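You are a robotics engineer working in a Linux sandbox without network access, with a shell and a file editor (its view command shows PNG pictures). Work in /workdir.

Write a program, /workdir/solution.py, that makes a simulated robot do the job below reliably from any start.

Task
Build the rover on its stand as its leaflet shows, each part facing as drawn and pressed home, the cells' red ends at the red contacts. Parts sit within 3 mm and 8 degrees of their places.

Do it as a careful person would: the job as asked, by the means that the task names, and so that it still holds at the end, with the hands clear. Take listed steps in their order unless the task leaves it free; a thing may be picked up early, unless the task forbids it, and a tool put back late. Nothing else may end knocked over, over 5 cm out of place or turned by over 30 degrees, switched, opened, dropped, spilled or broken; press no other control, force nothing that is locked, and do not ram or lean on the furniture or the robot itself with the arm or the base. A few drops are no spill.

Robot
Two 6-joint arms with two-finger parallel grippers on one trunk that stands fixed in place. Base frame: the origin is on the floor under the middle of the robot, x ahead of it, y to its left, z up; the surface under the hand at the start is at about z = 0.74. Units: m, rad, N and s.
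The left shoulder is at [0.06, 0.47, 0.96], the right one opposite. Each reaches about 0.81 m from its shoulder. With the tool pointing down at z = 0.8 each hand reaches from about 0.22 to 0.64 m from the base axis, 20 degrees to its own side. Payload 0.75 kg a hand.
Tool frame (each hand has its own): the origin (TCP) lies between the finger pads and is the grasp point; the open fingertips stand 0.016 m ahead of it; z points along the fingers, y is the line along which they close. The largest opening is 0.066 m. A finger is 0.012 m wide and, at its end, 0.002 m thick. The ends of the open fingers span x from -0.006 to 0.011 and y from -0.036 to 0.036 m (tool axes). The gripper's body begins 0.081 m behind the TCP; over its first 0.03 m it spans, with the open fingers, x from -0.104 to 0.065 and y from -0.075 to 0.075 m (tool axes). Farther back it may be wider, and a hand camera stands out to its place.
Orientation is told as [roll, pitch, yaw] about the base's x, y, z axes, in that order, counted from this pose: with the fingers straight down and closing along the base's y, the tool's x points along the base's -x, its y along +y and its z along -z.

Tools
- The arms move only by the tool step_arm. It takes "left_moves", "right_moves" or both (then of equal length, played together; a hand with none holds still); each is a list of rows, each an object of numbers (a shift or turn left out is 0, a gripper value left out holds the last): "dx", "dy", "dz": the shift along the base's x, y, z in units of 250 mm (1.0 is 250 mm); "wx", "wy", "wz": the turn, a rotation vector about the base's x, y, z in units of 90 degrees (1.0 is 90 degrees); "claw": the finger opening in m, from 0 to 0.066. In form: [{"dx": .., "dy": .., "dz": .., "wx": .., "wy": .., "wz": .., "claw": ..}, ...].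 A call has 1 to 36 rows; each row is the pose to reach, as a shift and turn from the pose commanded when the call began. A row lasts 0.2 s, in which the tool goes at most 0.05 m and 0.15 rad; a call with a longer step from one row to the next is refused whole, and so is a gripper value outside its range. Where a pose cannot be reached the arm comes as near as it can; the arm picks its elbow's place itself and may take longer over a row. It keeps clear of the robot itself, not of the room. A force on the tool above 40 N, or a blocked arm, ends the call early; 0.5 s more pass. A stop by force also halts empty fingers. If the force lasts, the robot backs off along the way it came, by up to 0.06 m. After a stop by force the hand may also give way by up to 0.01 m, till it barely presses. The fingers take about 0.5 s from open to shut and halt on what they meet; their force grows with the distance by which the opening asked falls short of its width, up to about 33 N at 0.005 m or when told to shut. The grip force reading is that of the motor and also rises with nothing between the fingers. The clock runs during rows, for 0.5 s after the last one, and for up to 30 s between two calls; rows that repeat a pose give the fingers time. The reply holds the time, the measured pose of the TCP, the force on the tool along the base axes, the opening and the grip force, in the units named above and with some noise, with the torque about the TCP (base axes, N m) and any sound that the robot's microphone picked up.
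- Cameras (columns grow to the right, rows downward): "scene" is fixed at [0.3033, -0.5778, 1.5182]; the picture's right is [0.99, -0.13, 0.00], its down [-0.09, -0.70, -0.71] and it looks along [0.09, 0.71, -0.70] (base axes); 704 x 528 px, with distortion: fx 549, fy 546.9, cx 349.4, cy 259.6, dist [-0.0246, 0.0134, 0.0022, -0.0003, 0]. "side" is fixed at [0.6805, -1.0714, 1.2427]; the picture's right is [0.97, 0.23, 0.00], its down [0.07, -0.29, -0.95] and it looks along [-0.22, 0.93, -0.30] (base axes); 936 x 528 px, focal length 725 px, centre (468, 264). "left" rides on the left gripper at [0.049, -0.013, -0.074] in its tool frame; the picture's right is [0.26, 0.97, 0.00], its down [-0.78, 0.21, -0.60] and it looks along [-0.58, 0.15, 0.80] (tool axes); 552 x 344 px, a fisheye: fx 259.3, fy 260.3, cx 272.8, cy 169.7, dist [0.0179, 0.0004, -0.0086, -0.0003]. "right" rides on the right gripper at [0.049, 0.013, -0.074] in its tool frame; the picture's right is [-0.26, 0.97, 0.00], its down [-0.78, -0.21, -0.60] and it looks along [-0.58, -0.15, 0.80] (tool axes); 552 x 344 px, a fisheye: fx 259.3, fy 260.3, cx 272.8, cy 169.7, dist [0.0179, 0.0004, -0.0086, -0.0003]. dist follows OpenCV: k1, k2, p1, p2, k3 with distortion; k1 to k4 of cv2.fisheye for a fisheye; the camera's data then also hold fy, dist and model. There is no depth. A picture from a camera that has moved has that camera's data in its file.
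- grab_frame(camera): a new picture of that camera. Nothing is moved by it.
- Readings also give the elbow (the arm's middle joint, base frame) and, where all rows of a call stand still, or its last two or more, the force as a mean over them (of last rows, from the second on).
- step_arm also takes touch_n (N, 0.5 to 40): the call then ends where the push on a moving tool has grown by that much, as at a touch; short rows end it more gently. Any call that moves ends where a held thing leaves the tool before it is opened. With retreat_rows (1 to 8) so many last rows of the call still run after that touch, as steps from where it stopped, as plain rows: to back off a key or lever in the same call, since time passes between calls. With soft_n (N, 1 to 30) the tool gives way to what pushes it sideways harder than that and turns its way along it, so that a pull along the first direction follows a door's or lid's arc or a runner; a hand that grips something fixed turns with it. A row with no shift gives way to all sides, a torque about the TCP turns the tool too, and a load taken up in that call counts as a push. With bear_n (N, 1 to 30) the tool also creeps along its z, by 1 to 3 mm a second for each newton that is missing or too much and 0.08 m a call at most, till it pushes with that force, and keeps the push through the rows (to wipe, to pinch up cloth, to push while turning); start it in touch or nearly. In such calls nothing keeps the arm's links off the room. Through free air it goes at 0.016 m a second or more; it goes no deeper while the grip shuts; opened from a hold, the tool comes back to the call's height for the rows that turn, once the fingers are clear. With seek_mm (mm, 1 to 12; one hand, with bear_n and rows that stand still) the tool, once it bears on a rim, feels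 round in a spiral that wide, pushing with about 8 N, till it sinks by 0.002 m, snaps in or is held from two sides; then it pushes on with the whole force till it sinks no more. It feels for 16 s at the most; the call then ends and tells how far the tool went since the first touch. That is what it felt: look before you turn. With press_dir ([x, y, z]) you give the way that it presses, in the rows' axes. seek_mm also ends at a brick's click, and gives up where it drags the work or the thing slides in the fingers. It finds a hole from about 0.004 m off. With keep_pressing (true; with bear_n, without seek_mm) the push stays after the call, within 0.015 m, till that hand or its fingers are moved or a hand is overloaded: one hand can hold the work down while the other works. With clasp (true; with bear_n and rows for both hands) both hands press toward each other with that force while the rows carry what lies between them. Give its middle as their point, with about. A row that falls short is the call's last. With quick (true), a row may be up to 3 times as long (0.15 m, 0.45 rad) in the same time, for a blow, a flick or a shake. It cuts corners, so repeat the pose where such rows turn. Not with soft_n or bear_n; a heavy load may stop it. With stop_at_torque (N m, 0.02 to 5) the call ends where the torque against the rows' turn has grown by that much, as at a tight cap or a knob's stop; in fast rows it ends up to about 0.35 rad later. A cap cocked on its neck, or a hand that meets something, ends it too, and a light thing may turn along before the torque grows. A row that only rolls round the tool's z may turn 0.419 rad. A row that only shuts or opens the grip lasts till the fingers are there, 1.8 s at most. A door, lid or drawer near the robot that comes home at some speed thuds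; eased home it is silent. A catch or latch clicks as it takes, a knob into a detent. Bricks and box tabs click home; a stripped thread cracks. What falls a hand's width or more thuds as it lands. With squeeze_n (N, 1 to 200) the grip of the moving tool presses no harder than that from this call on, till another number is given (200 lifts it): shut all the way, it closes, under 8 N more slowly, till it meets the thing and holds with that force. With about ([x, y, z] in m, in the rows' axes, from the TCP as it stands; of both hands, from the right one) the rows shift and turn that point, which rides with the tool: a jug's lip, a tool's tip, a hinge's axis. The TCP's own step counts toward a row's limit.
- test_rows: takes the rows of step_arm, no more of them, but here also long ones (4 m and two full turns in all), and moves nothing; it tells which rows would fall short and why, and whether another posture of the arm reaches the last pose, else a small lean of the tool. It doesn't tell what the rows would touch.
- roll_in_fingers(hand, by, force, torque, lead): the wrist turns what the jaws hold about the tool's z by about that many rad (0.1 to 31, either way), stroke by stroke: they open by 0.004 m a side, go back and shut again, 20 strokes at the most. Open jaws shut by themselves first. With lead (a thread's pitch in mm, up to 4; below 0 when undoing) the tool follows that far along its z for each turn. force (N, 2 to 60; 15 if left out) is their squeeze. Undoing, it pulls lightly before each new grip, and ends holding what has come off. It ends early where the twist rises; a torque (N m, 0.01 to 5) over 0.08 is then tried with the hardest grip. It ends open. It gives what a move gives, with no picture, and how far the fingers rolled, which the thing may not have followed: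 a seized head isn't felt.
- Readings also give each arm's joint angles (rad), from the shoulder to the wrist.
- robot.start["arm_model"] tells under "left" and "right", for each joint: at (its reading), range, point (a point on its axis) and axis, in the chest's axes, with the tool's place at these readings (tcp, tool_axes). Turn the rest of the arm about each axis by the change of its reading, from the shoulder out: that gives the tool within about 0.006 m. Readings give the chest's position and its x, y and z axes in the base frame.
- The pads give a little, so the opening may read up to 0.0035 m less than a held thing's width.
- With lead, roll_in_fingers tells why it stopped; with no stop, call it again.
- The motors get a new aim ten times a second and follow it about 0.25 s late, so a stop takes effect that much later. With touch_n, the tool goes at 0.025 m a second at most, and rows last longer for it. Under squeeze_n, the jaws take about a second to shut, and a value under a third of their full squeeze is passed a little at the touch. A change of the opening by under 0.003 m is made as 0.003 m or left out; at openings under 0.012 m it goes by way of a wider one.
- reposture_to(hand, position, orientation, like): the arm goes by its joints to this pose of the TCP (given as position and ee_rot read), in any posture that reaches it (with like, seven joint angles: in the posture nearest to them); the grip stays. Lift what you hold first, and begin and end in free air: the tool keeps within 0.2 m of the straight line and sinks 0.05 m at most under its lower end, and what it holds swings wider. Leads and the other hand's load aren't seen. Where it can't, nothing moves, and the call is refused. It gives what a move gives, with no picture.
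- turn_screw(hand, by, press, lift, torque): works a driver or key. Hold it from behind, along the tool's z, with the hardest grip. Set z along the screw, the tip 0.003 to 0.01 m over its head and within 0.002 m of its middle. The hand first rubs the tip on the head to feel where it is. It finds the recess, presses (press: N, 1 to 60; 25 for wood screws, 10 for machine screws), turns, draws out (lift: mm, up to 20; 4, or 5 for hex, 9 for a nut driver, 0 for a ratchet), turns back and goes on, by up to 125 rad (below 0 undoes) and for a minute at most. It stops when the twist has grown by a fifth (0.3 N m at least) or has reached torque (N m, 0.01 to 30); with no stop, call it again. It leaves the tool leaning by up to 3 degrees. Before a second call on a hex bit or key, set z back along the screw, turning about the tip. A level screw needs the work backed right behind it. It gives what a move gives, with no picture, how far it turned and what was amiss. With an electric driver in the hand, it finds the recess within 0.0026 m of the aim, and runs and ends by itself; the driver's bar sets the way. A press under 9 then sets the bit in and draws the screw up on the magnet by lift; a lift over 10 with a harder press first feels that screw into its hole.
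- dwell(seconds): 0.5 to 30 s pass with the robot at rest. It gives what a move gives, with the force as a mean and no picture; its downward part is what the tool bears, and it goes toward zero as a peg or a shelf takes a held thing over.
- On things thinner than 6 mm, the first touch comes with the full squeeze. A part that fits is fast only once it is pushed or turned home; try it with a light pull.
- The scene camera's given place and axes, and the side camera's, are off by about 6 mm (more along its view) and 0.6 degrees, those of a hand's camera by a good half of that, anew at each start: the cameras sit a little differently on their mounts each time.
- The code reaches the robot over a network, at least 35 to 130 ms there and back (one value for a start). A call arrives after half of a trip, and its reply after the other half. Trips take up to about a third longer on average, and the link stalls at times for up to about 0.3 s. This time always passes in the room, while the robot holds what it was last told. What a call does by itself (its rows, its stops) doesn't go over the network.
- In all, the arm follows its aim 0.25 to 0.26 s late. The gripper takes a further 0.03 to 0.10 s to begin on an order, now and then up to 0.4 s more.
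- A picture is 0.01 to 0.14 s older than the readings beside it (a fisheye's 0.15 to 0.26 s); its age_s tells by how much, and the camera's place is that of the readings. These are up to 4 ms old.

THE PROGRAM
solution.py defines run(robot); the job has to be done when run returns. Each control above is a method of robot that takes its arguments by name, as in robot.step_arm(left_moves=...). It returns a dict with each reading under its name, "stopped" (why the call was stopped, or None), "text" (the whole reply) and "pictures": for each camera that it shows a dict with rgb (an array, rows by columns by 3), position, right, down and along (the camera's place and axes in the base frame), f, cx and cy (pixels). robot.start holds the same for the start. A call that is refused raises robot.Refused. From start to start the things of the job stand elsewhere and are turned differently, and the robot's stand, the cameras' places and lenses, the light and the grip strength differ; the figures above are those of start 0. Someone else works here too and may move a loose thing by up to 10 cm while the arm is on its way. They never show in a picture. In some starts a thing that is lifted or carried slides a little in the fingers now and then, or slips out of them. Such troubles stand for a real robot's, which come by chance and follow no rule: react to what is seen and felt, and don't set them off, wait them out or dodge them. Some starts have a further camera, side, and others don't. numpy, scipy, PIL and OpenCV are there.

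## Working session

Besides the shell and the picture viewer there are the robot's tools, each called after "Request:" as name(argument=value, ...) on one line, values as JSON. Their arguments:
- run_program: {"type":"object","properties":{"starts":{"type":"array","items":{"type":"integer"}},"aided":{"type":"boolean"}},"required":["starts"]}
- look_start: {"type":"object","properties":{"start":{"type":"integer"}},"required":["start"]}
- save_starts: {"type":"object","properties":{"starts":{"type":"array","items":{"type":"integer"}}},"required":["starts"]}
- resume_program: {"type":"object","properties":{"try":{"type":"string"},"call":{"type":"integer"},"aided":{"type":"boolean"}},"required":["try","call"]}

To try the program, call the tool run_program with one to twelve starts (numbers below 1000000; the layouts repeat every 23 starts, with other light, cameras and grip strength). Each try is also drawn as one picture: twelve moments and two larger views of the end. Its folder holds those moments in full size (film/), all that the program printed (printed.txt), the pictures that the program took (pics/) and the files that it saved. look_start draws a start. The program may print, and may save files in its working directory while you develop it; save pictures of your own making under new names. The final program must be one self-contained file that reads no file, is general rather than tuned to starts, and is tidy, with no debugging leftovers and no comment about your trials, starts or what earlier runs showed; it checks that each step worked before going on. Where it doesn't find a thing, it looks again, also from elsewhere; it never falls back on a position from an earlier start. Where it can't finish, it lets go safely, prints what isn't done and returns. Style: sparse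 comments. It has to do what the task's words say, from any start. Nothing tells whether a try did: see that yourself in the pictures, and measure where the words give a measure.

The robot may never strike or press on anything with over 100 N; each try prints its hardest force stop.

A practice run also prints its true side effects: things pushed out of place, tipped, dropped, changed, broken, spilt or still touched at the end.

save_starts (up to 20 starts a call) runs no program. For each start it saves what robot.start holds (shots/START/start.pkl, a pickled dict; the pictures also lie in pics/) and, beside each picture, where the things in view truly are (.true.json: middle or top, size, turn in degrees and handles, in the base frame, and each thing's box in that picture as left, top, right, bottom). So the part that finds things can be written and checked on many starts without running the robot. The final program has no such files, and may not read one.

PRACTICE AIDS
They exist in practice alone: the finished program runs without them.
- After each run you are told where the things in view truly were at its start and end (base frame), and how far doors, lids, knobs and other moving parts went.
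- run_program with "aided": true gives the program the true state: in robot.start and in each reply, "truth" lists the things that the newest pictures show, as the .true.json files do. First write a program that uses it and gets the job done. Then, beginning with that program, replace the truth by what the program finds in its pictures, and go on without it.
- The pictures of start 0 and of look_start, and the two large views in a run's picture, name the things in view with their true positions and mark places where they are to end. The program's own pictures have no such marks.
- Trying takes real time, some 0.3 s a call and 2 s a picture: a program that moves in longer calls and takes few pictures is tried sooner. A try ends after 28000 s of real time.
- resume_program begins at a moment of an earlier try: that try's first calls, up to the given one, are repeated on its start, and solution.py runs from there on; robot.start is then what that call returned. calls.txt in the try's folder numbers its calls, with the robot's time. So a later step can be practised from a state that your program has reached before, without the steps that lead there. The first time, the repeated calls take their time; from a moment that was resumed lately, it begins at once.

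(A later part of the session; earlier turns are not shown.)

```bash
cd /workdir; sed -n 98,276p src/i_plan.py; cat src/f_bench.py
```

```text
        nested = (np.abs(Gs[keep, :3, 1] @ G[:3, 1]) > 0.6) & (sphere_gap(*hand_at(Gs[keep], np.array(0.0), taker.side), mine, sizes) < 3)
        cost = cost[keep] + tightness(~nested * room / 3)
        order = np.argsort(cost)[:np.isfinite(cost).sum()]
        return cost[order], index[keep[order]], Gs[keep[order]]

    def lying_value(self):
        return RELAY + min((self.worth(arm) + self.grasps.laying).min() for arm in self.values)

    def sweep(self, favourites):
        """Allows for one more regrasp."""
        lying, updates = self.lying_value(), {}
        for arm, values in self.values.items():
            updates[arm] = np.minimum(values, lying + self.grasps.laying)
            spread = self.grasps.best(self.grasps.costs + self.grasps.laying, 24)
            for k in np.union1d(self.grasps.best(favourites[arm], 24), spread):
                if updates[arm][k] > HANDOVER + self.worth(self.bench.other(arm)).min():
                    updates[arm][k] = self.takers(arm, self.grasps.Ts[k], self.grasps.widths[k])[0].min(initial=updates[arm][k])
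        self.values, self.sweeps = updates, self.sweeps + 1

    def reaching(self, arm, Ts, widths, opening):
        """What it costs to bring the open fingers from the standoff to each tool pose."""
        obstacles, widths = self.bench.obstacles(self.part), np.broadcast_to(widths, Ts.shape[:-2])
        cost = hardship(arm, Ts, widths, opening, obstacles, [25 * EZ], self.bench.leeway)
        for share in (1, 0.4):
            ok = np.isfinite(cost)
            cost[ok] += 0.2 * hardship(arm, Ts[ok] @ pose(share * BACK[:3, 3]), widths[ok] + opening, 0, obstacles, (), self.bench.leeway)
        return cost

    def picking(self, arm, T, index, skew=(0, 0)):
        """What it costs to take the part from pose T with these grasps, in each of its like poses."""
        Ts = skewed(T @ self.kind.symmetries @ self.grasps.Ts[index, None], skew)
        cost = self.reaching(arm, Ts, self.grasps.widths[index, None], OPEN + 0.3 * np.abs(skew).sum())
        return cost + 1 + Ts[..., 2, 2] + SKEW * np.abs(skew) @ (1, 1.5)

    def hidden(self, arm, T):
        """The share of the part that the hand's camera can't see from the standoff of a tool pose."""
        eye = (T @ BACK @ arm.mount)[:3, 3]
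        sight = apply(self.part.T, self.kind.skin) - eye
        return np.mean(cast(self.bench.bodies(self.part), eye, unit(sight))[0] < length(sight) - 3)

    def picks(self):
        """The ways to pick the part up, best first: cost, arm, grasp, its width and its skew."""
        everything, found = np.arange(len(self.grasps.Ts)), []
        for skews in SKEWS:
            if min((cost.min() for *_, cost in found), default=np.inf) > 3:
                found += [(arm, skew, self.picking(arm, self.part.T, everything, skew)) for arm in self.values for skew in skews]
        favourites = {arm: np.min([cost.min(1) for other, _, cost in found if other is arm], 0) + self.grasps.costs for arm in self.values}
        least = min(favourites[arm].min() for arm in self.values) + min(self.worth(arm).min() for arm in self.values)
        while self.sweeps < 3 and min((favourites[arm] + self.values[arm]).min() for arm in self.values) > least + RELAY * (self.sweeps + 1) + 3 * self.sweeps:
            self.sweep(favourites)
        ways = []
        for arm, skew, cost in found:
            # A grasp with no known way onward still gets the part out to where it can be laid down.
            total = cost + np.minimum(self.worth(arm), self.grasps.costs + DETOUR)[:, None]
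            for k in self.grasps.best(total.min(1), 12):
                for like in np.argsort(total[k])[:np.isfinite(total[k]).sum()][:7:3]:
                    ways.append((total[k, like], arm, self.kind.symmetries[like] @ self.grasps.Ts[k], self.grasps.widths[k], skew))
        ways = [(cost + 8 * self.hidden(arm, skewed(self.part.T @ G, skew)) ** 2, arm, G, width, skew)
                for cost, arm, G, width, skew in sorted(ways, key=lambda way: way[0])[:60]]
        return sorted(ways, key=lambda way: way[0])

    def meetings(self, arm, G, width):
        """Poses of the part in the air at which the other arm can take it, with that arm's grasp; best first."""
        taker, obstacles, found = self.bench.other(arm), self.bench.obstacles(self.part), []
        costs, index, Gs = self.takers(arm, G, width)
        middle = (arm.chain.shoulder + taker.chain.shoulder) / 2 * (1, 1, 0)
        Ts = poses(middle + RANDOM.uniform((230, -200, 70), (380, 200, 260), (6000, 3)), Rotation.random(6000, random_state=RANDOM).as_matrix())
        Ts = Ts @ pose(-apply(G, PAD))
        own = arm.strain(Ts @ G)[1] + (Ts @ G)[:, 2, 3] / 200
        Ts, own = Ts[np.isfinite(own)], own[np.isfinite(own)]
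        for k in np.sort(np.unique(self.grasps.family[index], return_index=True)[1])[:6]:
            wide = self.grasps.widths[index[k]]
            cost = costs[k] + own + taker.strain(Ts @ Gs[k])[1] + taker.strain(Ts @ Gs[k] @ BACK)[1]
            some = np.argsort(cost)[:min(60, np.isfinite(cost).sum())]
            for hand, grasp, gap in ((arm, G, width), (taker, Gs[k], wide)):
                centres, radii = hand_at(Ts[some] @ grasp, gap + OPEN, hand.side)
                cost[some] += tightness(clearance(obstacles, centres, radii + 25) / 10) + hardship(hand, Ts[some] @ grasp @ BACK, gap, OPEN, obstacles)
            found += [(cost[j], Ts[j], Gs[k], wide) for j in some if np.isfinite(cost[j])]
        return sorted(found, key=lambda way: way[0])

    def lay_downs(self, arm, G, width, flat=True):
        """Costs of leaving the part on a free spot of the mat, on its safe side or on any, and these poses."""
        kind, spots = self.kind, RANDOM.uniform((-165, -360, 0), (250, 360, 0), (900, 3))
        spots = spots[clearance(self.things(), spots[:, None] + 5 * EZ, np.ones(1), 80) > self.part.shape.radius + 8]
        spots = spots[RANDOM.integers(len(spots), size=3000)]
        if flat:
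            Ts = poses(spots, about(2, RANDOM.uniform(0, 2 * np.pi, len(spots)))) @ kind.lying
            Ts = Ts @ kind.symmetries[RANDOM.integers(len(kind.symmetries), size=len(Ts))]
        else:
            Ts = kind.laid(Rotation.random(len(spots), random_state=RANDOM).as_matrix(), spots)
        lifts = RANDOM.choice((0, 2.5), len(Ts))
        cost = lifts / 2 + self.reaching(arm, poses(Ts[:, :3, 3] + np.outer(lifts, EZ), Ts[:, :3, :3]) @ G, width, OPEN)
        cost += np.maximum(np.abs(spots[:, :2] - (20, 0)) - (140, 290), 0).sum(1) / 30 + np.maximum(self.bench.remoteness(spots) - 570, 0) / 30
        cost += (not flat) * (Ts[:, 2, :3] @ kind.centre + Ts[:, 2, 3]) / 3
        return cost[np.isfinite(cost)][:300], Ts[np.isfinite(cost)][:300]

    def relays(self, arm, G, width):
        """Poses on the mat in which to leave the part for a better grasp, with their costs; best first."""
        cost, Ts = self.lay_downs(arm, G, width)
        onward = np.full(len(Ts), np.inf)
        for taker in self.values:
            index = self.grasps.best(self.worth(taker) + self.grasps.laying, 12)
            tools = Ts[:, None, None] @ self.kind.symmetries @ self.grasps.Ts[index, None]
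            rough = taker.strain(tools)[1] + 2 * (1 + tools[..., 2, 2]) + np.where(tools[..., 2, 2] < -0.6, 0, np.inf)
            rough = (rough.min(2) + self.worth(taker)[index]).min(1, initial=np.inf)
            for j in np.argsort(cost + rough)[:min(12, np.isfinite(rough).sum())]:
                onward[j] = min(onward[j], (self.picking(taker, Ts[j], index).min(1) + self.worth(taker)[index]).min())
        cost = RELAY + cost + onward
        return [(cost[j], Ts[j]) for j in np.argsort(cost)[:np.isfinite(cost).sum()]]


class Seating(Plan):
    """The goals are the part's like poses in its seat."""

    def __init__(self, bench, part, seat):
        self.seat, self.goals = seat, part.kind.symmetries
        super().__init__(bench, part)

    def ending(self, arm, Gs, widths, slack=0.0):
        seat, goal = self.seat, self.bench.rover @ self.seat.T
        Ts = goal @ self.goals @ Gs[:, None]
        reach = Ts[..., :3, :3] @ PAD + Ts[..., :3, 3] - apply(goal, self.kind.tip)
        moment, lean = np.cross(reach, seat.push), np.arccos(np.clip(Ts[..., :3, 2] @ seat.push, -1, 1))
        cost = (0.1 * np.abs((moment * Ts[..., :3, 1]).sum(-1)) + 0.04 * length(moment) + (lean / (48 * DEG)) ** 2
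                + 0.03 * np.maximum(np.abs(reach @ seat.push) - 30, 0) + unsteadiness(self.bench.other(arm), seat))
        shifts = [-(seat.depth + 25) * seat.push, (10 - 15 * seat.push[2]) * seat.push]
        return cost + hardship(arm, Ts, widths[:, None], RELEASE, self.bench.obstacles(self.part), shifts, slack + self.bench.leeway / 2)


class Raking(Plan):
    """The goals are strokes in which a long part, stood on end, pushes another one to where it is easier to take."""

    def __init__(self, bench, stick, part):
        self.bench, self.part, self.goals, self.costs = bench, stick, [], []
        things = self.things(part)
        ways = [distance * rot(angle * DEG * EZ)[:, 0] for angle in range(0, 360, 15) for distance in (40, 70, 100, 130)]
        for cost, way in sorted(((self.pushing(part, things, way), way) for way in ways), key=lambda pair: pair[0]):
            if cost < np.inf and len(self.goals) < 80 and all(length(way - other) > 40 for _, other in self.goals):
                for extra, T in self.stances(part, things, way):
                    self.goals.append((T, way))
                    self.costs.append(cost + extra)
        if not self.goals:
            raise Trouble(f"the {part.name} can't be raked in")
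        super().__init__(bench, stick)

    def pushing(self, part, things, way):
        """What it costs to have a part pushed this way: less where it ends near the robot and far from other things."""
        skin, end = apply(part.T, part.skin) - self.bench.sunk(part) * EZ, part.middle + way
        shifts = [way + 45 * EZ] + [share * way + 2.5 * EZ for share in np.linspace(1, 15 / length(way), 10)]
        room, remoteness = clearance(things, skin + np.array(shifts)[:, None], np.ones(len(skin)), 40), self.bench.remoteness(end)
        if room.min() < 0 or (np.abs(end[:2] - (50, 0)) > (220, 390)).any() or remoteness > max(self.bench.remoteness(part.middle) - 15, 620):
            return np.inf
        return max(remoteness - 600, 0) / 12 + 60 / (room[:2].min() + 5) + length(way) / 100

    def stances(self, part, things, way):
        """Costs and poses of the stick behind a part from which it is free to go that way."""
        shape, heading = self.part.shape, swing(EX, unit(way + 0.01 * EY))
        skin, centre = apply(part.T, part.skin) - self.bench.sunk(part) * EZ, apply(part.T, part.kind.centre) * (1, 1, 0)
        behind, axis = ((centre - skin) @ unit(way)).max() + STROKE_GAP, np.eye(3)[shape.half.argmax()]
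        path = np.linspace(0, 1, 10)[:, None, None] * (way + STROKE_GAP * unit(way)) + 4 * EZ
        for foot, spin, tilt in itertools.product((-axis, axis), range(4), (0, 25)):
            R = rot(-tilt * DEG * EY) @ heading @ rot(spin * np.pi / 2 * EZ) @ swing(foot, -EZ)
            points = shape.points @ R.T
            sole = points[points[:, 2] < points[:, 2].min() + 8] @ heading
            toe = heading @ (sole[:, 0].max() + behind, (sole[:, 1].min() + sole[:, 1].max()) / 2, sole[:, 2].min())
            for floor in (0, PLATE)[:1 + (skin[:, 2].max() > 2 * PLATE + 1)]:
                T = pose(centre + floor * EZ - toe, R)
                if clearance(things, apply(T, self.part.skin) + path, np.ones(len(self.part.skin)), 8).min() > 3:
                    yield 15 / np.ptp(sole[:, 1]) + tilt / 25 + floor / 3, T
                    break

    def ending(self, arm, Gs, widths, slack=0.0):
        starts, ways = map(np.array, zip(*self.goals))
        cost = np.tile(self.costs, (len(Gs), 1))
        for share in (0, 1.1, 0.5):
            g, k = np.nonzero(np.isfinite(cost))
            Ts = poses(starts[k, :3, 3] + share * ways[k], starts[k, :3, :3]) @ Gs[g]
            cost[g, k] += hardship(arm, Ts, widths[g], 0, self.bench.obstacles(self.part), [35 * EZ], slack - 3) / 2
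        return cost


# ---------------------------------------------------------------- the bench

CHASSIS, FIXTURES, BENCH = Shape(chassis()), Shape(fixtures(), 2), Shape(bench(), 20)
LEAFLET, LEAFLET_FOOT, LEAFLET_LEAN = Shape(leaflet(), 5), Shape(leaflet_foot(), 10), pose(R=rot(30.5 * DEG * EY))
NEXT_STATION, PALM = Shape(next_station(), 100), Shape(palm(), 100)
STATION = [(CHASSIS, pose()), (FIXTURES, pose()), (BENCH, pose())]
looks_of = functools.cache(Looks)


@functools.cache
def finger_shape(gap, colour="blind"):
    return Shape(fingers(gap, colour), 1 if colour == "black" else 10)


def supporter(shape, clues, edge_share=1.0):
    """A function that scores poses of a shape by the mean support of several pictures."""
    def score(Ts, spread):
        total = 0
        for clue in clues:
            faces, edges = clue.scores(looks_of(shape), Ts, spread)
            total = total + faces + edge_share * edges
        return total / len(clues)
    return score


def find_station(picture):
    """How well the chassis shows, the station's pose in the base frame, and the picture posed in the station's."""
    picture = picture.posed(shifted(picture.T, (-450, 0, -740)), [(BENCH, pose())])
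    score = supporter(CHASSIS, [Clues(picture, np.zeros(3), 600)])
    Ts = np.array([pose((x, y, 0), rot(EZ * yaw * DEG)) for x in range(-120, 121, 15)
                   for y in range(-300, 301, 15) for yaw in (-15, 0, 15)])
    Ts = Ts[np.argsort(-score(Ts, 16))[:6]]
    Ts, scores = anneal(score, Ts, CHASSIS.middle, np.outer([12, 8, 5, 3, 2], (1, 1, 0.3)), np.outer([6, 4, 2, 1, 1], EZ))
    T = fit_edges(CHASSIS, Ts[0], [(picture, [])], belief(10, (0.6, 0.6, 3)), (4, 3, 2), gap=2)[0]
    eye, seen = picture.T[:3, 3], apply(T, 57 * EZ)
    seen = eye + (seen - eye) * (eye[2] - 57) / (eye[2] - seen[2])
    return scores[0], pose(seen + (450, 0, 683), rot(EZ * rotvec(T)[2])), picture.posed(inv(T) @ picture.T, STATION)


class Bench:
    """The two arms and what is known of the things around them."""

    def __init__(self, robot, parts):
        self.link = Link(robot)
        self.arms = [Arm(self.link, name) for name in ("left", "right")]
        self.parts, self.scene_camera, self.margin, self.leeway = parts, None, 45, 0.0
        self.easel = [(LEAFLET, pose((170, y, 0)) @ LEAFLET_LEAN) for y in (-200, 200)]
        self.rover, self.walls = pose(), [(NEXT_STATION, pose())]

    def other(self, arm):
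        return self.arms[1 - self.arms.index(arm)]

    def remoteness(self, spots):
        return np.min([length((spots - arm.chain.shoulder)[..., :2]) for arm in self.arms], 0)

    def bodies(self, *but):
        return [(CHASSIS, self.rover)] + STATION[1:] + self.easel + [
            (part.shape, part.T) for part in self.parts if part.T is not None and not part.holder and part not in but]

    def obstacles(self, *but):
        return self.bodies(*but) + self.walls

    def hands(self, *but):
        """The hands and what they hold, as bodies."""
        found = []
        for arm in self.arms:
            tool = arm.tool
            if arm not in but:
                found += [(finger_shape(round(arm.gap) or -2), tool), (PALM, tool)]
            if arm.load and arm.load not in but:
                found.append((arm.load.shape, tool @ arm.load.grip))
        return found

    # ------------------------------------------------------------ moving

    def bulk(self, arm, q, gap=None):
        """Spheres that fill an arm's hand, forearm and load at many joint readings."""
        Ts = arm.chain.forward(q + arm.calibration.offsets)
        error = between(arm.chain.forward(q[0] + arm.calibration.offsets), arm.calibration.predict(q[0])[0])
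        Ts[:, :3, 3] += error[:3]
        groups = [hand_at(Ts, arm.gap if gap is None else gap, arm.side), arm.limb(q)]
        if arm.load:
            points = apply(arm.load.grip, arm.load.skin)
            groups.append((points @ Ts[:, :3, :3].transpose(0, 2, 1) + Ts[:, None, :3, 3], np.ones(len(points))))
        return np.concatenate([c for c, _ in groups], 1), np.concatenate([r for _, r in groups])

    def room(self, arm, q, gap=None):
        """Clearance from the bench, the things on it and the other arm."""
        centres, radii = self.bulk(arm, q, gap)
        other = self.other(arm)
        theirs, sizes = self.bulk(other, other.q[None])
        return np.min([clearance(self.obstacles(), centres, radii, self.margin + 5), arm.pedestal_room(q) - 8,
                       sphere_gap(centres, radii, theirs[0], sizes)], 0)

    def route(self, arm, goal, gap=None):
        """Joint waypoints that keep clear of everything, or None."""
        begin = arm.q
        ends = [self.room(arm, q[None], gap)[0] for q in (begin, goal)]
        lifts = [np.array([0, -a, b, 0, 0, 0]) for a, b in ((0, 0), (0.12, 0.04), (0.25, 0.15), (0.45, 0.4))]
        routes = [[begin, begin + a, goal + b, goal] for a in lifts for b in lifts]
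        routes.sort(key=lambda r: np.abs(np.diff(r, axis=0)).sum())
        for _ in range(120):
            a, b = (lifts[RANDOM.integers(4)] + RANDOM.normal(size=6) * (0.1, 0.05, 0.15, 0.1, 0.15, 0) for _ in "ab")
            middle = (begin + goal) / 2
            middle[:3] += RANDOM.random() * (arm.home[:3] - middle[:3]) + lifts[RANDOM.integers(4)][:3]
            routes.append([begin, begin + a * RANDOM.random(), middle, goal + b * RANDOM.random(), goal])
        best, fallback = -self.margin, None
        for route in routes:
            q = np.vstack([np.linspace(a, b, int((np.abs(b - a) * (40, 40, 30, 15, 15, 8)).max()) + 2) for a, b in zip(route, route[1:])])
            inner = np.array(route[1:-1])
            if (inner[:, 4] < min(0.2, begin[4])).any() or (inner[:, 2] < min(0.5, begin[2], goal[2])).any() or not within_range(inner):
                continue
            tips = arm.chain.forward(q + arm.calibration.offsets)[:, :3, 3]
            way = np.r_[0, np.cumsum(length(np.diff(tips, axis=0)))]
            room = self.room(arm, q, gap)
            short = (room - np.minimum(self.margin, np.minimum(ends[0] + 0.2 * way, ends[1] + 0.2 * (way[-1] - way)) - 2)).min()
            if arm.load:
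                overhang = np.maximum(-175 - tips[:, 0], tips[:, 1] - 390)
                short = min(short, -0.03 * (overhang.max() - max(overhang[0], overhang[-1], 0) - 5))
            if short >= 0:
                return route[1:]
            if short > best and room.min() >= min(6, min(ends) - 1):
                best, fallback = short, route[1:]
        return fallback

    def travel(self, arm, goal, claw=None, pace=1.0):
        route = self.route(arm, goal, claw)
        if route is None:
            raise Trouble("no free way for the arm")
        if not arm.follow(route, pace, claw):
            raise Trouble("the arm was stopped on its way")

    @staticmethod
    def parked(arm):
        return np.abs(arm.q - arm.home)[:3].max() < 0.15

    def park(self, arm):
        if not self.parked(arm):
            self.travel(arm, np.r_[arm.home[:3], 0, arm.home[4], np.clip(arm.q[5], -1.5, 1.5)])

    # ------------------------------------------------------------ seeing

    def viewpoints(self, arm, marks, distance, elevation=60, unlike=(), but=(), avoid=None):
        """Joint readings from which the hand's camera has some spots in view, with their costs, best first."""
        marks, directions = np.atleast_2d(marks).astype(float), sphere_points(260)
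        target, directions = marks.mean(0), directions[directions[:, 2] > 0.25]
        bodies = self.bodies(*but) + self.hands(arm, *but)
        hidden = np.mean([cast(bodies, mark, directions)[0] < distance for mark in marks], 0)
        cost = 2 * np.abs(np.arcsin(directions[:, 2]) - elevation * DEG) + 6 * hidden
        for eye in unlike:
            cost += 4 * (directions @ unit(eye - target)) ** 6
        sight = swing((-0.36, -0.1 * arm.side, 1), EZ)
        R = np.array([swing(EZ, -d) for d in directions])[:, None] @ about(2, np.arange(16) * np.pi / 8) @ sight
        found = []
        for stretch in (1, 1.25, 1.6):
            Ts = poses((target + directions * distance * stretch)[:, None] - R @ arm.mount[:3, 3], R)
            q, strain = arm.strain(Ts)
            total = cost[:, None] + strain + 5 * (stretch - 1) + 0.5 * np.abs(q - arm.q).max(-1)
            found.append(np.c_[total.ravel(), q.reshape(-1, 6)])
        found = np.vstack(found)
        found = found[np.argsort(found[:, 0])[:np.isfinite(found[:, 0]).sum()]]
        for k in range(0, len(found), 200):
            some = found[k:k + 200]
            if avoid:
                some = some[sphere_gap(*self.bulk(arm, some[:, 1:], 66), *avoid) > 45]
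            if len(some) > 3:
                some = some[self.room(arm, some[:, 1:], None if arm.load else 66) > 0.7 * self.margin]
            if len(some) > 3:
                return some[:, 1:], some[:, 0]
        return [], [np.inf]

    def go_to_view(self, arm, marks, distance, **wishes):
        for q in self.viewpoints(arm, marks, distance, **wishes)[0][:12:3]:
            route = self.route(arm, q, None if arm.load else 66)
            if route and arm.follow(route, claw=None if arm.load else 66):
                return
        raise Trouble("no place to look from")

    def posed(self, arm, picture, q, *but):
        if arm.grey is not None:
            picture.grey = arm.grey
        tool = arm.calibration.predict(q)[0]
        picture.hands = self.hands(arm, *but) + [(finger_shape(round(arm.gap) or -2), tool)]
        picture = picture.posed(tool @ arm.mount, self.bodies(*but) + picture.hands)
        arm.grey = picture.grey
        return picture

    def look(self, arm, *but):
        """A picture from a hand; where it shows the chassis, it also teaches the arm where it is."""
        picture, q = self.link.picture(arm.name), arm.q
        picture.sighted = self.sight_chassis(arm, self.posed(arm, picture, q), q)
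        return self.posed(arm, picture, q, *but)

    def sight_chassis(self, arm, picture, q):
        tool, covariance = arm.calibration.predict(q)
        if np.linalg.norm(picture.T[:3, 3] - CHASSIS.middle) > 450:
            return False
        M = lever(self.rover[:3, 3] - tool[:3, 3])
        covariance = M @ covariance @ M.T
        doubt, T = np.sqrt(np.trace(covariance[:3, :3])), self.rover
        others = [body for body in picture.bodies if body[0] is not CHASSIS]
        jolted = self.link.jolted and doubt < 6
        slide = np.diag([25.0 * jolted, 0, 0, 0, 0, 0])
        if doubt > 6 or jolted:
            score = supporter(CHASSIS, [Clues(picture.posed(picture.T, [(BENCH, pose())] + picture.hands), CHASSIS.middle, 200)])
        if doubt > 6:
            Ts = np.array([nudged(T, step) for step in RANDOM.multivariate_normal(np.zeros(6), 1.5 * covariance, 600)])
            Ts = Ts[np.argsort(-score(Ts, 16))[:6]]
            T = anneal(score, Ts, CHASSIS.middle, (10, 8, 6, 4, 3, 2, 2, 1), (4, 3, 3, 2, 2, 1.5, 1, 1), 40)[0][0]
        starts = [T]
        if jolted:
            Ts = np.array([shifted(T, x * EX) for x in range(-24, 25, 2)])
            starts.append(Ts[score(Ts, 3).argmax()])
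        widths = (8, 5, 3, 2) if doubt > 2.5 or jolted else (4, 2)
        fits = [fit_edges(CHASSIS, T, [(picture, others)], np.linalg.inv(2 * covariance + 4 * slide), widths, self.rover, 4) for T in starts]
        T, info, (outline,) = max(fits, key=lambda fit: fit[2][0].weights.sum())
        dbg_sight(arm, self, T, outline, doubt)
        if outline.weights.sum() < 60 or outline.weights.mean() < 0.25:
            return False
        if jolted:
            noise = np.linalg.inv(info / 4 + belief(50, 20))
            self.slid(slide[0] @ np.linalg.solve(covariance + noise + slide, between(self.rover, T)))
        arm.calibration.add(q, self.rover @ inv(T) @ tool, M.T @ (info / 4) @ M)
        return True

    def slid(self, distance):
        """Notes that the chassis has slid along its stand."""
        dbg("slid %.1f" % distance)
        self.link.jolted = False
        if abs(distance) > 0.6:
            self.rover = shifted(self.rover, distance * EX)
            for part in self.parts:
                if part.seat:
                    part.T = shifted(part.T, distance * EX)

    def overview(self):
        picture = self.link.picture("scene")
        picture.hands = self.hands()
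        return picture.posed(self.scene_camera, self.bodies() + picture.hands)

    # ------------------------------------------------------------ getting ready

    def set_up(self):
        """Finds the station and the easel and calibrates both arms; gives the pictures taken."""
        found = []
        for turn in (0, 0.6, -0.6):
            for arm in self.arms:
                arm.follow([arm.home + (turn, 0, 0, 0, 0, 0)], claw=66)
            found.append(find_station(self.link.picture("scene")))
            dbg("station", turn, found[-1][0], found[-1][1][:3, 3])
            if found[-1][0] > 0.45:
                break
        score, origin, scene = max(found, key=lambda station: station[0])
        if score < 0.1:
            raise Trouble("the chassis isn't in sight")
        self.scene_camera = scene.T
        self.walls.append((Shape([box("blind", (PEDESTAL[0] - 300, 0), (300, 620), (600, PEDESTAL[1]))], 100), inv(origin)))
        for arm in self.arms:
            arm.set_origin(origin)
        pictures = [scene]
        for arm in self.arms:
            pictures += self.calibrate(arm)
            self.park(arm)
        self.find_easel(pictures)
        self.margin = 20
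        return pictures

    def calibrate(self, arm):
        shots = []
        for x, distance, elevation in ((0, 250, 60), (-40, 220, 45), (30, 220, 60), (-30, 210, 75)):
            self.go_to_view(arm, (x, 0, 95), distance - 35, elevation=elevation, unlike=[p.T[:3, 3] for p, _ in shots])
            shots.append((self.posed(arm, self.link.picture(arm.name), arm.q), arm.q))
        self.fit_mount(arm, [picture for picture, _ in shots])
        waiting = shots
        for _ in range(2):
            waiting = [(picture, q) for picture, q in waiting if not self.sight_chassis(arm, self.posed(arm, picture, q), q)]
        if len(waiting) > 2:
            raise Trouble(f"the {arm.name} hand can't make out the chassis")
        return [self.posed(arm, picture, q) for picture, q in shots]

    @staticmethod
    def fit_mount(arm, pictures):
        """Finds how the camera sits on the hand from the outline of the fingers."""
        views = [(picture.posed(arm.mount, []), []) for picture in pictures]
        T = fit_edges(finger_shape(66, "black"), pose(), views, belief(3, 0.3), (30, 16, 8, 4, 2), gap=4, rim=True)[0]
        arm.mount = inv(T) @ arm.mount

    def find_easel(self, pictures):
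        known = STATION + [(Shape(back_wall(), 500), pose())]
        score = supporter(LEAFLET, [Clues(picture.posed(picture.T, known), np.array([300.0, 0, 130]), 700) for picture in pictures], 2.0)
        Ts = np.array([[pose((x, y, 0), rot(EZ * yaw * DEG)) @ LEAFLET_LEAN for x in range(150, 351, 20) for yaw in range(-18, 19, 6)]
                       for y in range(-250, 251, 25)])
        Ts = np.array([row[score(row, 30).argmax()] for row in Ts])
        for sizes, count in (((20, 14, 10), 10), ((8, 6, 5, 4, 3), 3)):
            Ts = Ts[np.argsort(-score(Ts, sizes[0]))[:count]]
            Ts = anneal(score, Ts, np.zeros(3), np.outer(sizes, (1, 1, 0)), np.outer(sizes, EZ) / 4)[0]
        self.easel = [(LEAFLET, Ts[0]), (LEAFLET_FOOT, Ts[0] @ inv(LEAFLET_LEAN))]
```

```bash
cd /workdir; cat src/e_arm.py
```

```text
# ---------------------------------------------------------------- arms

# Per joint: rad per N m of weight and of push, and the lag that friction causes without a load.
SAG = np.array([0, 2.6, 2.4, 10, 7, 15]) / 1000
GIVE = np.array([14, 3.4, 2.7, 11, 7, 20]) / 1000
PLAY = np.array([1.2, 3.5, 3, 2.3, 3.3, 2.5]) / 1000
BIG = np.array([False, True, True, False, False, False])
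LEAST_BEND, MOST_LAG = 0.4, 0.12
PEDESTAL = np.array([170.0, 830.0])


def gravity_torque(chain, q):
    upper, fore, _, R, elbow, wrist = chain.links(q)
    J, tcp, torque = chain.jacobian(q), wrist + R[:, 2] * HAND_LENGTH, np.zeros(6)
    for mass, at, joints in ((0.8, chain.shoulder + upper @ (20, 0, 206), 2), (0.75, elbow + fore[:, 2] * 190, 3),
                             (0.12, wrist + R[:, 2] * 45, 5), (0.6, tcp + R @ (-24, 0, -90), 6)):
        weight = -9.81e-3 * mass * EZ
        torque[:joints] += (np.r_[weight, np.cross(at - tcp, weight)] @ J)[:joints]
    return torque


class Calibration:
    """Where the fingers truly are at given joint readings, learnt from pictures of the chassis."""

    LOCAL = np.array([0.04, 0.06, 0.06, 0.15, 0.15, 0.2]) * DEG
    SPAN = np.array([0.25, 0.25, 0.3, 0.5, 0.5, 0.7])
    PROBES = RANDOM.uniform((-0.4, 0.6, 0.45, -1.3, 0.5, -3), (1.2, 1.2, 1.3, 1.3, 1.9, 3), (50, 6))

    def __init__(self, chain):
        self.chain, self.offsets, self.drift, self.sightings = chain, np.zeros(6), np.zeros((16, 3)), []

    def features(self, q):
        """The nudges that each source of error, at its usual size, gives the tool."""
        q = q + self.offsets
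        upper, fore, _, R, _, wrist = self.chain.links(q)
        J, torque, nothing = self.chain.jacobian(q), gravity_torque(self.chain, q), np.zeros((3, 2))
        reach = wrist + R[:, 2] * HAND_LENGTH - self.chain.shoulder
        return np.hstack([
            J * np.array([1, 1.5, 2, 3, 3, 3]) * DEG,
            np.r_[np.diag([12.0, 12, 3]), np.zeros((3, 3))],
            np.array([np.r_[np.cross(e, reach), e] for e in (EX, EY)]).T * 0.3 * DEG,
            np.r_[np.c_[upper[:, 2], fore[:, 2]], nothing] * 2,
            np.r_[R, np.zeros((3, 3))] * 2,
            np.r_[nothing, R[:, :2]] * 0.5 * DEG,
            (J * torque)[:, 1:] * np.array([0.2, 0.5, 2, 2, 5]) * DEG,
            (J * np.tanh(torque / (1, 1, 1, 0.05, 0.05, 0.01)))[:, 3:] * 0.5 * DEG]), J * self.LOCAL

    def kinship(self, a, b):
        return np.exp(-0.5 * (((a[:, None] - b) / self.SPAN) ** 2).sum(2)).repeat(6, 0).repeat(6, 1)

    def add(self, q, T, info):
        self.sightings = self.sightings[:12] + self.sightings[12:][-70:] + [(q, T, info)]
        self.qs = np.array([q for q, _, _ in self.sightings])
        for again in (True, False):
            F, local = (np.vstack(x) for x in zip(*map(self.features, self.qs)))
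            covariance = F @ F.T + local @ local.T * self.kinship(self.qs, self.qs)
            errors = []
            for k, (q, T, info) in enumerate(self.sightings):
                rows = slice(6 * k, 6 * k + 6)
                covariance[rows, rows] += (np.linalg.inv(info + belief(50, 20)) + np.linalg.inv(belief(0.2, 0.08))
                                           + 0.3 * local[rows] @ local[rows].T)
                errors.append(between(self.chain.forward(q + self.offsets), T) + self.chain.jacobian(q + self.offsets) @ self.offsets)
            self.F, self.local, self.inverse = F, local, np.linalg.inv(covariance)
            self.weights = self.inverse @ np.concatenate(errors)
            if again:
                self.offsets = (F.T @ self.weights)[:6] * np.array([1, 1.5, 2, 3, 3, 3]) * DEG
        Ts = np.array([self.predict(q)[0] for q in self.PROBES])
        wrists = (self.chain.forward(self.PROBES + self.offsets) - Ts)[:, :3] @ (0, 0, -HAND_LENGTH, 1)
        self.drift = np.linalg.lstsq(Ts.reshape(-1, 16), wrists, rcond=None)[0]

    def rough(self, Ts):
        """The chain's joint angles for many tool poses, and the distance from shoulder to wrist."""
        return self.chain.solve(poses(Ts[..., :3, 3] + Ts.reshape(*Ts.shape[:-2], 16) @ self.drift, Ts[..., :3, :3]))

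    def predict(self, q):
        """The tool's pose and its covariance."""
        T, (F, local) = self.chain.forward(q + self.offsets), self.features(q)
        covariance = F @ F.T + 1.3 * local @ local.T
        if not self.sightings:
            return T, covariance
        shared = F @ self.F.T + local @ self.local.T * self.kinship(q[None], self.qs)
        step = shared @ self.weights - self.chain.jacobian(q + self.offsets) @ self.offsets
        return nudged(T, step), covariance - shared @ self.inverse @ shared.T


class Trouble(Exception):
    """A step didn't work."""


class Link:
    """The robot, its latest readings, the count of parts heard to snap home, and whether the chassis may have slid."""

    def __init__(self, robot):
        self.robot, self.reply, self.snaps, self.jolted = robot, robot.start, 0, False

    def listen(self, reply):
        sounds = "".join(line for line in reply.get("text", "").splitlines() if line.startswith("heard"))
        self.snaps += ("snap" in sounds) - ("pop" in sounds)
        return reply

    def step(self, **arguments):
        self.reply = self.listen(self.robot.step_arm(**arguments))
        self.jolted |= bool(self.reply["stopped"])
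        return self.reply

    def picture(self, camera):
        return Picture(self.listen(self.robot.grab_frame(camera=camera))["pictures"][camera])


class Arm:
    """q is the joint readings, aim the joint angles last commanded, tool the fingers' true pose."""

    def __init__(self, link, name):
        self.link, self.name, self.side = link, name, -1 if name == "left" else 1
        start = link.reply
        shoulder = np.array(start["chest position"]) + np.array(start["arm_model"][name]["point"][1]) @ np.array(start["chest axes"])
        self.motors = Chain(self.side, shoulder * 1000)
        self.mount = nominal_mount(self.side)
        self.aim, self.idle, self.drag = self.q - self.sag(self.q), self.force, self.torques
        self.grey, self.load, self.shunned = None, None, []
        self.home = self.motors.solve(pose((300, -480 * self.side, 1010), TOOL_DOWN))[0]
        self.set_origin(pose())

    def set_origin(self, T):
        self.chain = Chain(self.side, apply(inv(T), self.motors.shoulder), -rotvec(T)[2])
        self.calibration = Calibration(self.chain)

    def reading(self, name):
        return np.array(self.link.reply[f"{self.name}_{name}"])

    @property
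    def q(self):
        R = Rotation.from_euler("xyz", self.reading("ee_rot")).as_matrix() @ TOOL_DOWN
        return self.motors.solve(pose(self.reading("position") * 1000, R))[0]

    @property
    def gap(self):
        return float(self.reading("finger_gap")) * 1000

    @property
    def force(self):
        return self.reading("ft_force")

    @property
    def torques(self):
        """What the motors give beyond the arm's weight."""
        J = self.motors.jacobian(self.q)
        return -(self.force @ J[:3] / 1000 + self.reading("torque") @ J[3:])

    @property
    def tool(self):
        return self.calibration.predict(self.q)[0]

    @property
    def lag(self):
        return self.aim + self.sag(self.q) - self.q

    def sag(self, q):
        return SAG * gravity_torque(self.motors, q)

    def play(self, q):
        return PLAY + 0.58 * BIG * np.abs(self.sag(q))

    def tare(self):
        """Takes the present readings for friction alone."""
        self.idle, self.drag = self.force, self.torques

    def push(self, way):
        return (self.idle - self.force) @ way

    def jacobian(self, q, point):
        q = q + self.calibration.offsets
        return lever(self.chain.forward(q)[:3, :3] @ point) @ self.chain.jacobian(q)

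    def turns(self, q, step, point, free=PLAY > 0):
        """Changes of the free joints that come nearest to nudging a point of the tool, with the elbow kept bent."""
        weights, change = np.array([1, 1, 1, 30, 30, 30.0]), np.zeros(6)
        J = weights[:, None] * self.jacobian(q, point)
        change[free] = np.linalg.lstsq(J[:, free], weights * step, rcond=None)[0]
        if change[2] < min(LEAST_BEND - q[2], 0):
            change, free = np.eye(6)[2] * min(LEAST_BEND - q[2], 0), free & (np.arange(6) != 2)
            change[free] = np.linalg.lstsq(J[:, free], weights * step - J @ change, rcond=None)[0]
        return change

    def joints(self, T):
        """Joint readings for a tool pose; at the end of its reach the tool leans instead."""
        q = self.calibration.rough(T)[0] - self.calibration.offsets
        q += max(LEAST_BEND - q[2], 0) * np.array([0, -0.5, 1, 0, 0, 0])
        for _ in range(4):
            change = self.turns(q, between(self.calibration.predict(q)[0] @ pose(PAD), T @ pose(PAD)), PAD)
            q += change * min(1, 0.1 / (np.abs(change).max() + 1e-9))
        return q

    def reaches(self, T):
        q = self.joints(T)
        return apart(self.calibration.predict(q)[0], T)[1] < 2 * DEG and within_range(q)

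    def pedestal_room(self, q):
        """Room between the hand and the robot's own stand, as the robot reckons it."""
        Ts, (centres, radii, _) = self.motors.forward(q), hand_spheres(self.side)
        outside = centres[radii > 20] @ np.swapaxes(Ts[..., :3:2, :3], -1, -2) + Ts[..., None, :3:2, 3] - PEDESTAL
        return (length(outside.clip(0)) - radii[radii > 20]).min(-1)

    def strain(self, Ts):
        """Rough joint readings for many tool poses, and how awkward each is; inf where out of reach."""
        true, reach = self.calibration.rough(Ts)
        q = true - self.calibration.offsets
        room = np.minimum(q - JOINT_RANGE[:, 0], JOINT_RANGE[:, 1] - q)
        room[..., 2] = np.minimum(room[..., 2], np.minimum(q[..., 2], true[..., 2]) - 0.46)
        room[..., 3] -= 0.5
        room[..., 4] = np.minimum(room[..., 4], q[..., 4] - 0.2)
        cost = (np.maximum(1 - room / (0.2, 0.1, 0.4, 0.6, 0.3, 0.3), 0) ** 2).sum(-1)
        ok = (room.min(-1) > 0.04) & (reach > 280)
        ok[ok] = self.pedestal_room(q[ok]) > 18
        return q, np.where(ok, cost, np.inf)

    def limb(self, q):
        """Spheres along the forearm."""
        *_, elbow, wrist = self.chain.links(q + self.calibration.offsets)
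        return elbow[..., None, :] + (wrist - elbow)[..., None, :] * np.linspace(0, 0.8, 5)[:, None], np.full(5, 50.0)

    # ------------------------------------------------------------ free moves

    def send(self, aims, claw=None, **options):
        """Commands joint angles row by row; False if that was cut short."""
        fine = []
        for a, b in zip([self.aim, *aims], aims):
            pieces = int(max(np.array(apart(*self.motors.forward([a, b]))) / (47, 0.143))) + 1
            fine += list(np.linspace(a, b, pieces + 1)[1:])
        while fine:
            count = 20 if len(fine) > 22 else len(fine)
            start, rows = self.motors.forward(self.aim), []
            for aim in self.motors.forward(fine[:count]):
                step = between(start, aim) / (250, 250, 250, np.pi / 2, np.pi / 2, np.pi / 2)
                rows.append(dict(zip(("dx", "dy", "dz", "wx", "wy", "wz"), step.tolist())))
                if claw is not None:
                    rows[-1]["claw"] = float(np.clip(claw, 0, 66)) / 1000
            reply = self.link.step(**{f"{self.name}_moves": rows}, **options)
            if reply["stopped"] or "out of reach" in reply["text"]:
                self.aim = self.q
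                return False
            self.aim, fine = fine[count - 1], fine[count:]
        return True

    def grip(self, claw, squeeze=200):
        self.send([self.aim] * 3, claw, squeeze_n=squeeze)

    def spaced(self, path, pace):
        """Joint angles for the rows along a path, eased at both ends."""
        fine = np.vstack([np.linspace(a, b, int(np.abs(b - a).max() / 0.02) + 2) for a, b in zip(path, path[1:])])
        Ts = self.motors.forward(fine)
        turn = np.linalg.norm(np.diff(Ts[:, :3, :3], axis=0), axis=(1, 2)) / np.sqrt(2)
        shift = np.linalg.norm(np.diff(Ts[:, :3, 3], axis=0), axis=1)
        way = np.r_[0, np.cumsum(np.max([shift / 45, turn / 0.14, np.abs(np.diff(fine, axis=0)).max(1) / 0.2], 0) / pace + 1e-9)]
        n = int(np.ceil(way[-1] + (1 if way[-1] > 1 else 0)))
        strides = np.r_[0.5, np.ones(n - 2), 0.5] if n > 1 else np.ones(1)
        marks = np.cumsum(strides) / strides.sum() * way[-1]
        return np.stack([np.interp(marks, way, column) for column in fine.T], 1)

    def follow(self, path, pace=1.0, claw=None):
        """Runs through joint waypoints, allowing for sag and friction; False if that was cut short."""
        begin = anchor = self.q
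        aims, sense = [], np.clip(self.lag / self.play(begin), -1, 1)
        for q in self.spaced([begin, *path], pace):
            moved = np.abs(q - anchor) > 0.001
            sense, anchor = np.where(moved, np.sign(q - anchor), sense), np.where(moved, q, anchor)
            aims.append(q - self.sag(q) + sense * self.play(q))
        if not self.send(aims + aims[-1:], claw):
            return False
        # A lag that friction can't explain means that the command isn't where it was thought to be.
        play, lag = self.play(self.q), self.lag
        likely = lag - 0.3 * (lag - sense * play) * (sense * (self.q - begin) > 0.05)
        self.aim = self.aim + np.clip(likely, -play - 0.006, play + 0.006) - lag
        self.tare()
        return True

    def glide(self, T, pace=0.5, claw=None):
        """Goes to a tool pose in a straight line."""
        now = self.tool
        step = between(now, T)
        count = int(np.linalg.norm(step[:3]) / 20) + 1
        return self.follow([self.joints(nudged(now, step * k / count)) for k in range(1, count + 1)], pace, claw)

    # ------------------------------------------------------------ fine moves

    def shift(self, step, point):
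        """Nudges a point of the tool; the big joints stick when they turn back, so they are spared small turns."""
        q, lag = self.q, self.lag
        change = self.turns(q, step, point)
        change = self.turns(q, step, point, ~(BIG & (change * lag < 0) & (np.abs(change) < 0.004)))
        change *= min(1, 0.03 / (np.abs(change).max() + 1e-9))
        sense = np.sign(change) * (np.abs(change) > 0.001)
        return self.inch(change + sense * np.maximum(0.7 * self.play(q) - sense * lag, 0))

    def inch(self, *changes):
        """Changes the aim; False after a stop, unless that was only for the lag which a firm push brings."""
        if self.send([self.aim + change for change in changes + changes[-1:]]):
            return True
        reason = self.link.reply["stopped"] or ""
        self.send([self.q - self.sag(self.q)] * 2)
        return "blocked" in reason

    def creep(self, T, point, way, short=0.0):
        """Steers a point of the tool along a way to its place at pose T, or to a touch; gives the distance left.

        Where it would get within the distance short of that place while off its line, it first corrects that."""
        before, stride, waited = np.inf, 0, 0
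        for _ in range(40):
            error = between(self.tool @ pose(point), T @ pose(point))
            left = error[:3] @ way
            aside = error[:3] - left * way
            stalled = before - left < 0.35 * stride and stride > 1
            if 1.2 < before - left < np.inf and left > short + 1:
                self.tare()
            dbg_step(self, left, aside, error[3:], way)
            if left < 0.5 or self.push(way) > (3.5 if stalled else 10) or length(self.force - self.idle) > 22:
                break
            stride = min(left, np.clip(left - short - 1, 2, 4))
            if left - stride < short < left - 0.3 and length(aside) > 0.7 and waited < 4:
                stride, waited = 0.3, waited + 1
            before = left
            if not self.shift(np.r_[(0.8 if left > short - 1.5 else 0.3) * aside + stride * way, 0.6 * error[3:]], point):
                break
        return left

    def bear(self, force, point, way, rub=0.0, aside=0.0):
        """Sets the motors to push along a way, and a little aside; a force of the size rub circles round that push."""
        J, across = self.jacobian(self.q, point)[:3] / 1000, swing(EZ, way)[:, :2].T
        push, relief, lag = force * way + aside, across @ J[:, 0] @ across, self.lag[0]
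        # The base joint counts as blocked beyond a certain lag, so a hard push leans to where it needs less of that joint.
        excess = push @ J[:, 0] - np.clip(push @ J[:, 0], -MOST_LAG / GIVE[0], MOST_LAG / GIVE[0])
        push -= unit(relief) * np.clip(excess / length(relief), -0.3 * force, 0.3 * force)
        change = GIVE * (push @ J + (force > 0) * BIG * self.drag - self.torques)
        angles = np.arange(12 if rub else 0) * 40 * DEG + RANDOM.uniform(0, 7)
        changes = np.vstack([0.65 * change, change, change + GIVE * (rub * np.c_[np.cos(angles), np.sin(angles)] @ across @ J), change])
        changes[:, 0] = np.clip(changes[:, 0], -MOST_LAG - lag, MOST_LAG - lag)
        return self.inch(*changes)

    def ease(self, point, way):
        for _ in range(3):
            if self.push(way) < 2.5:
                break
            self.bear(0, point, way)
```

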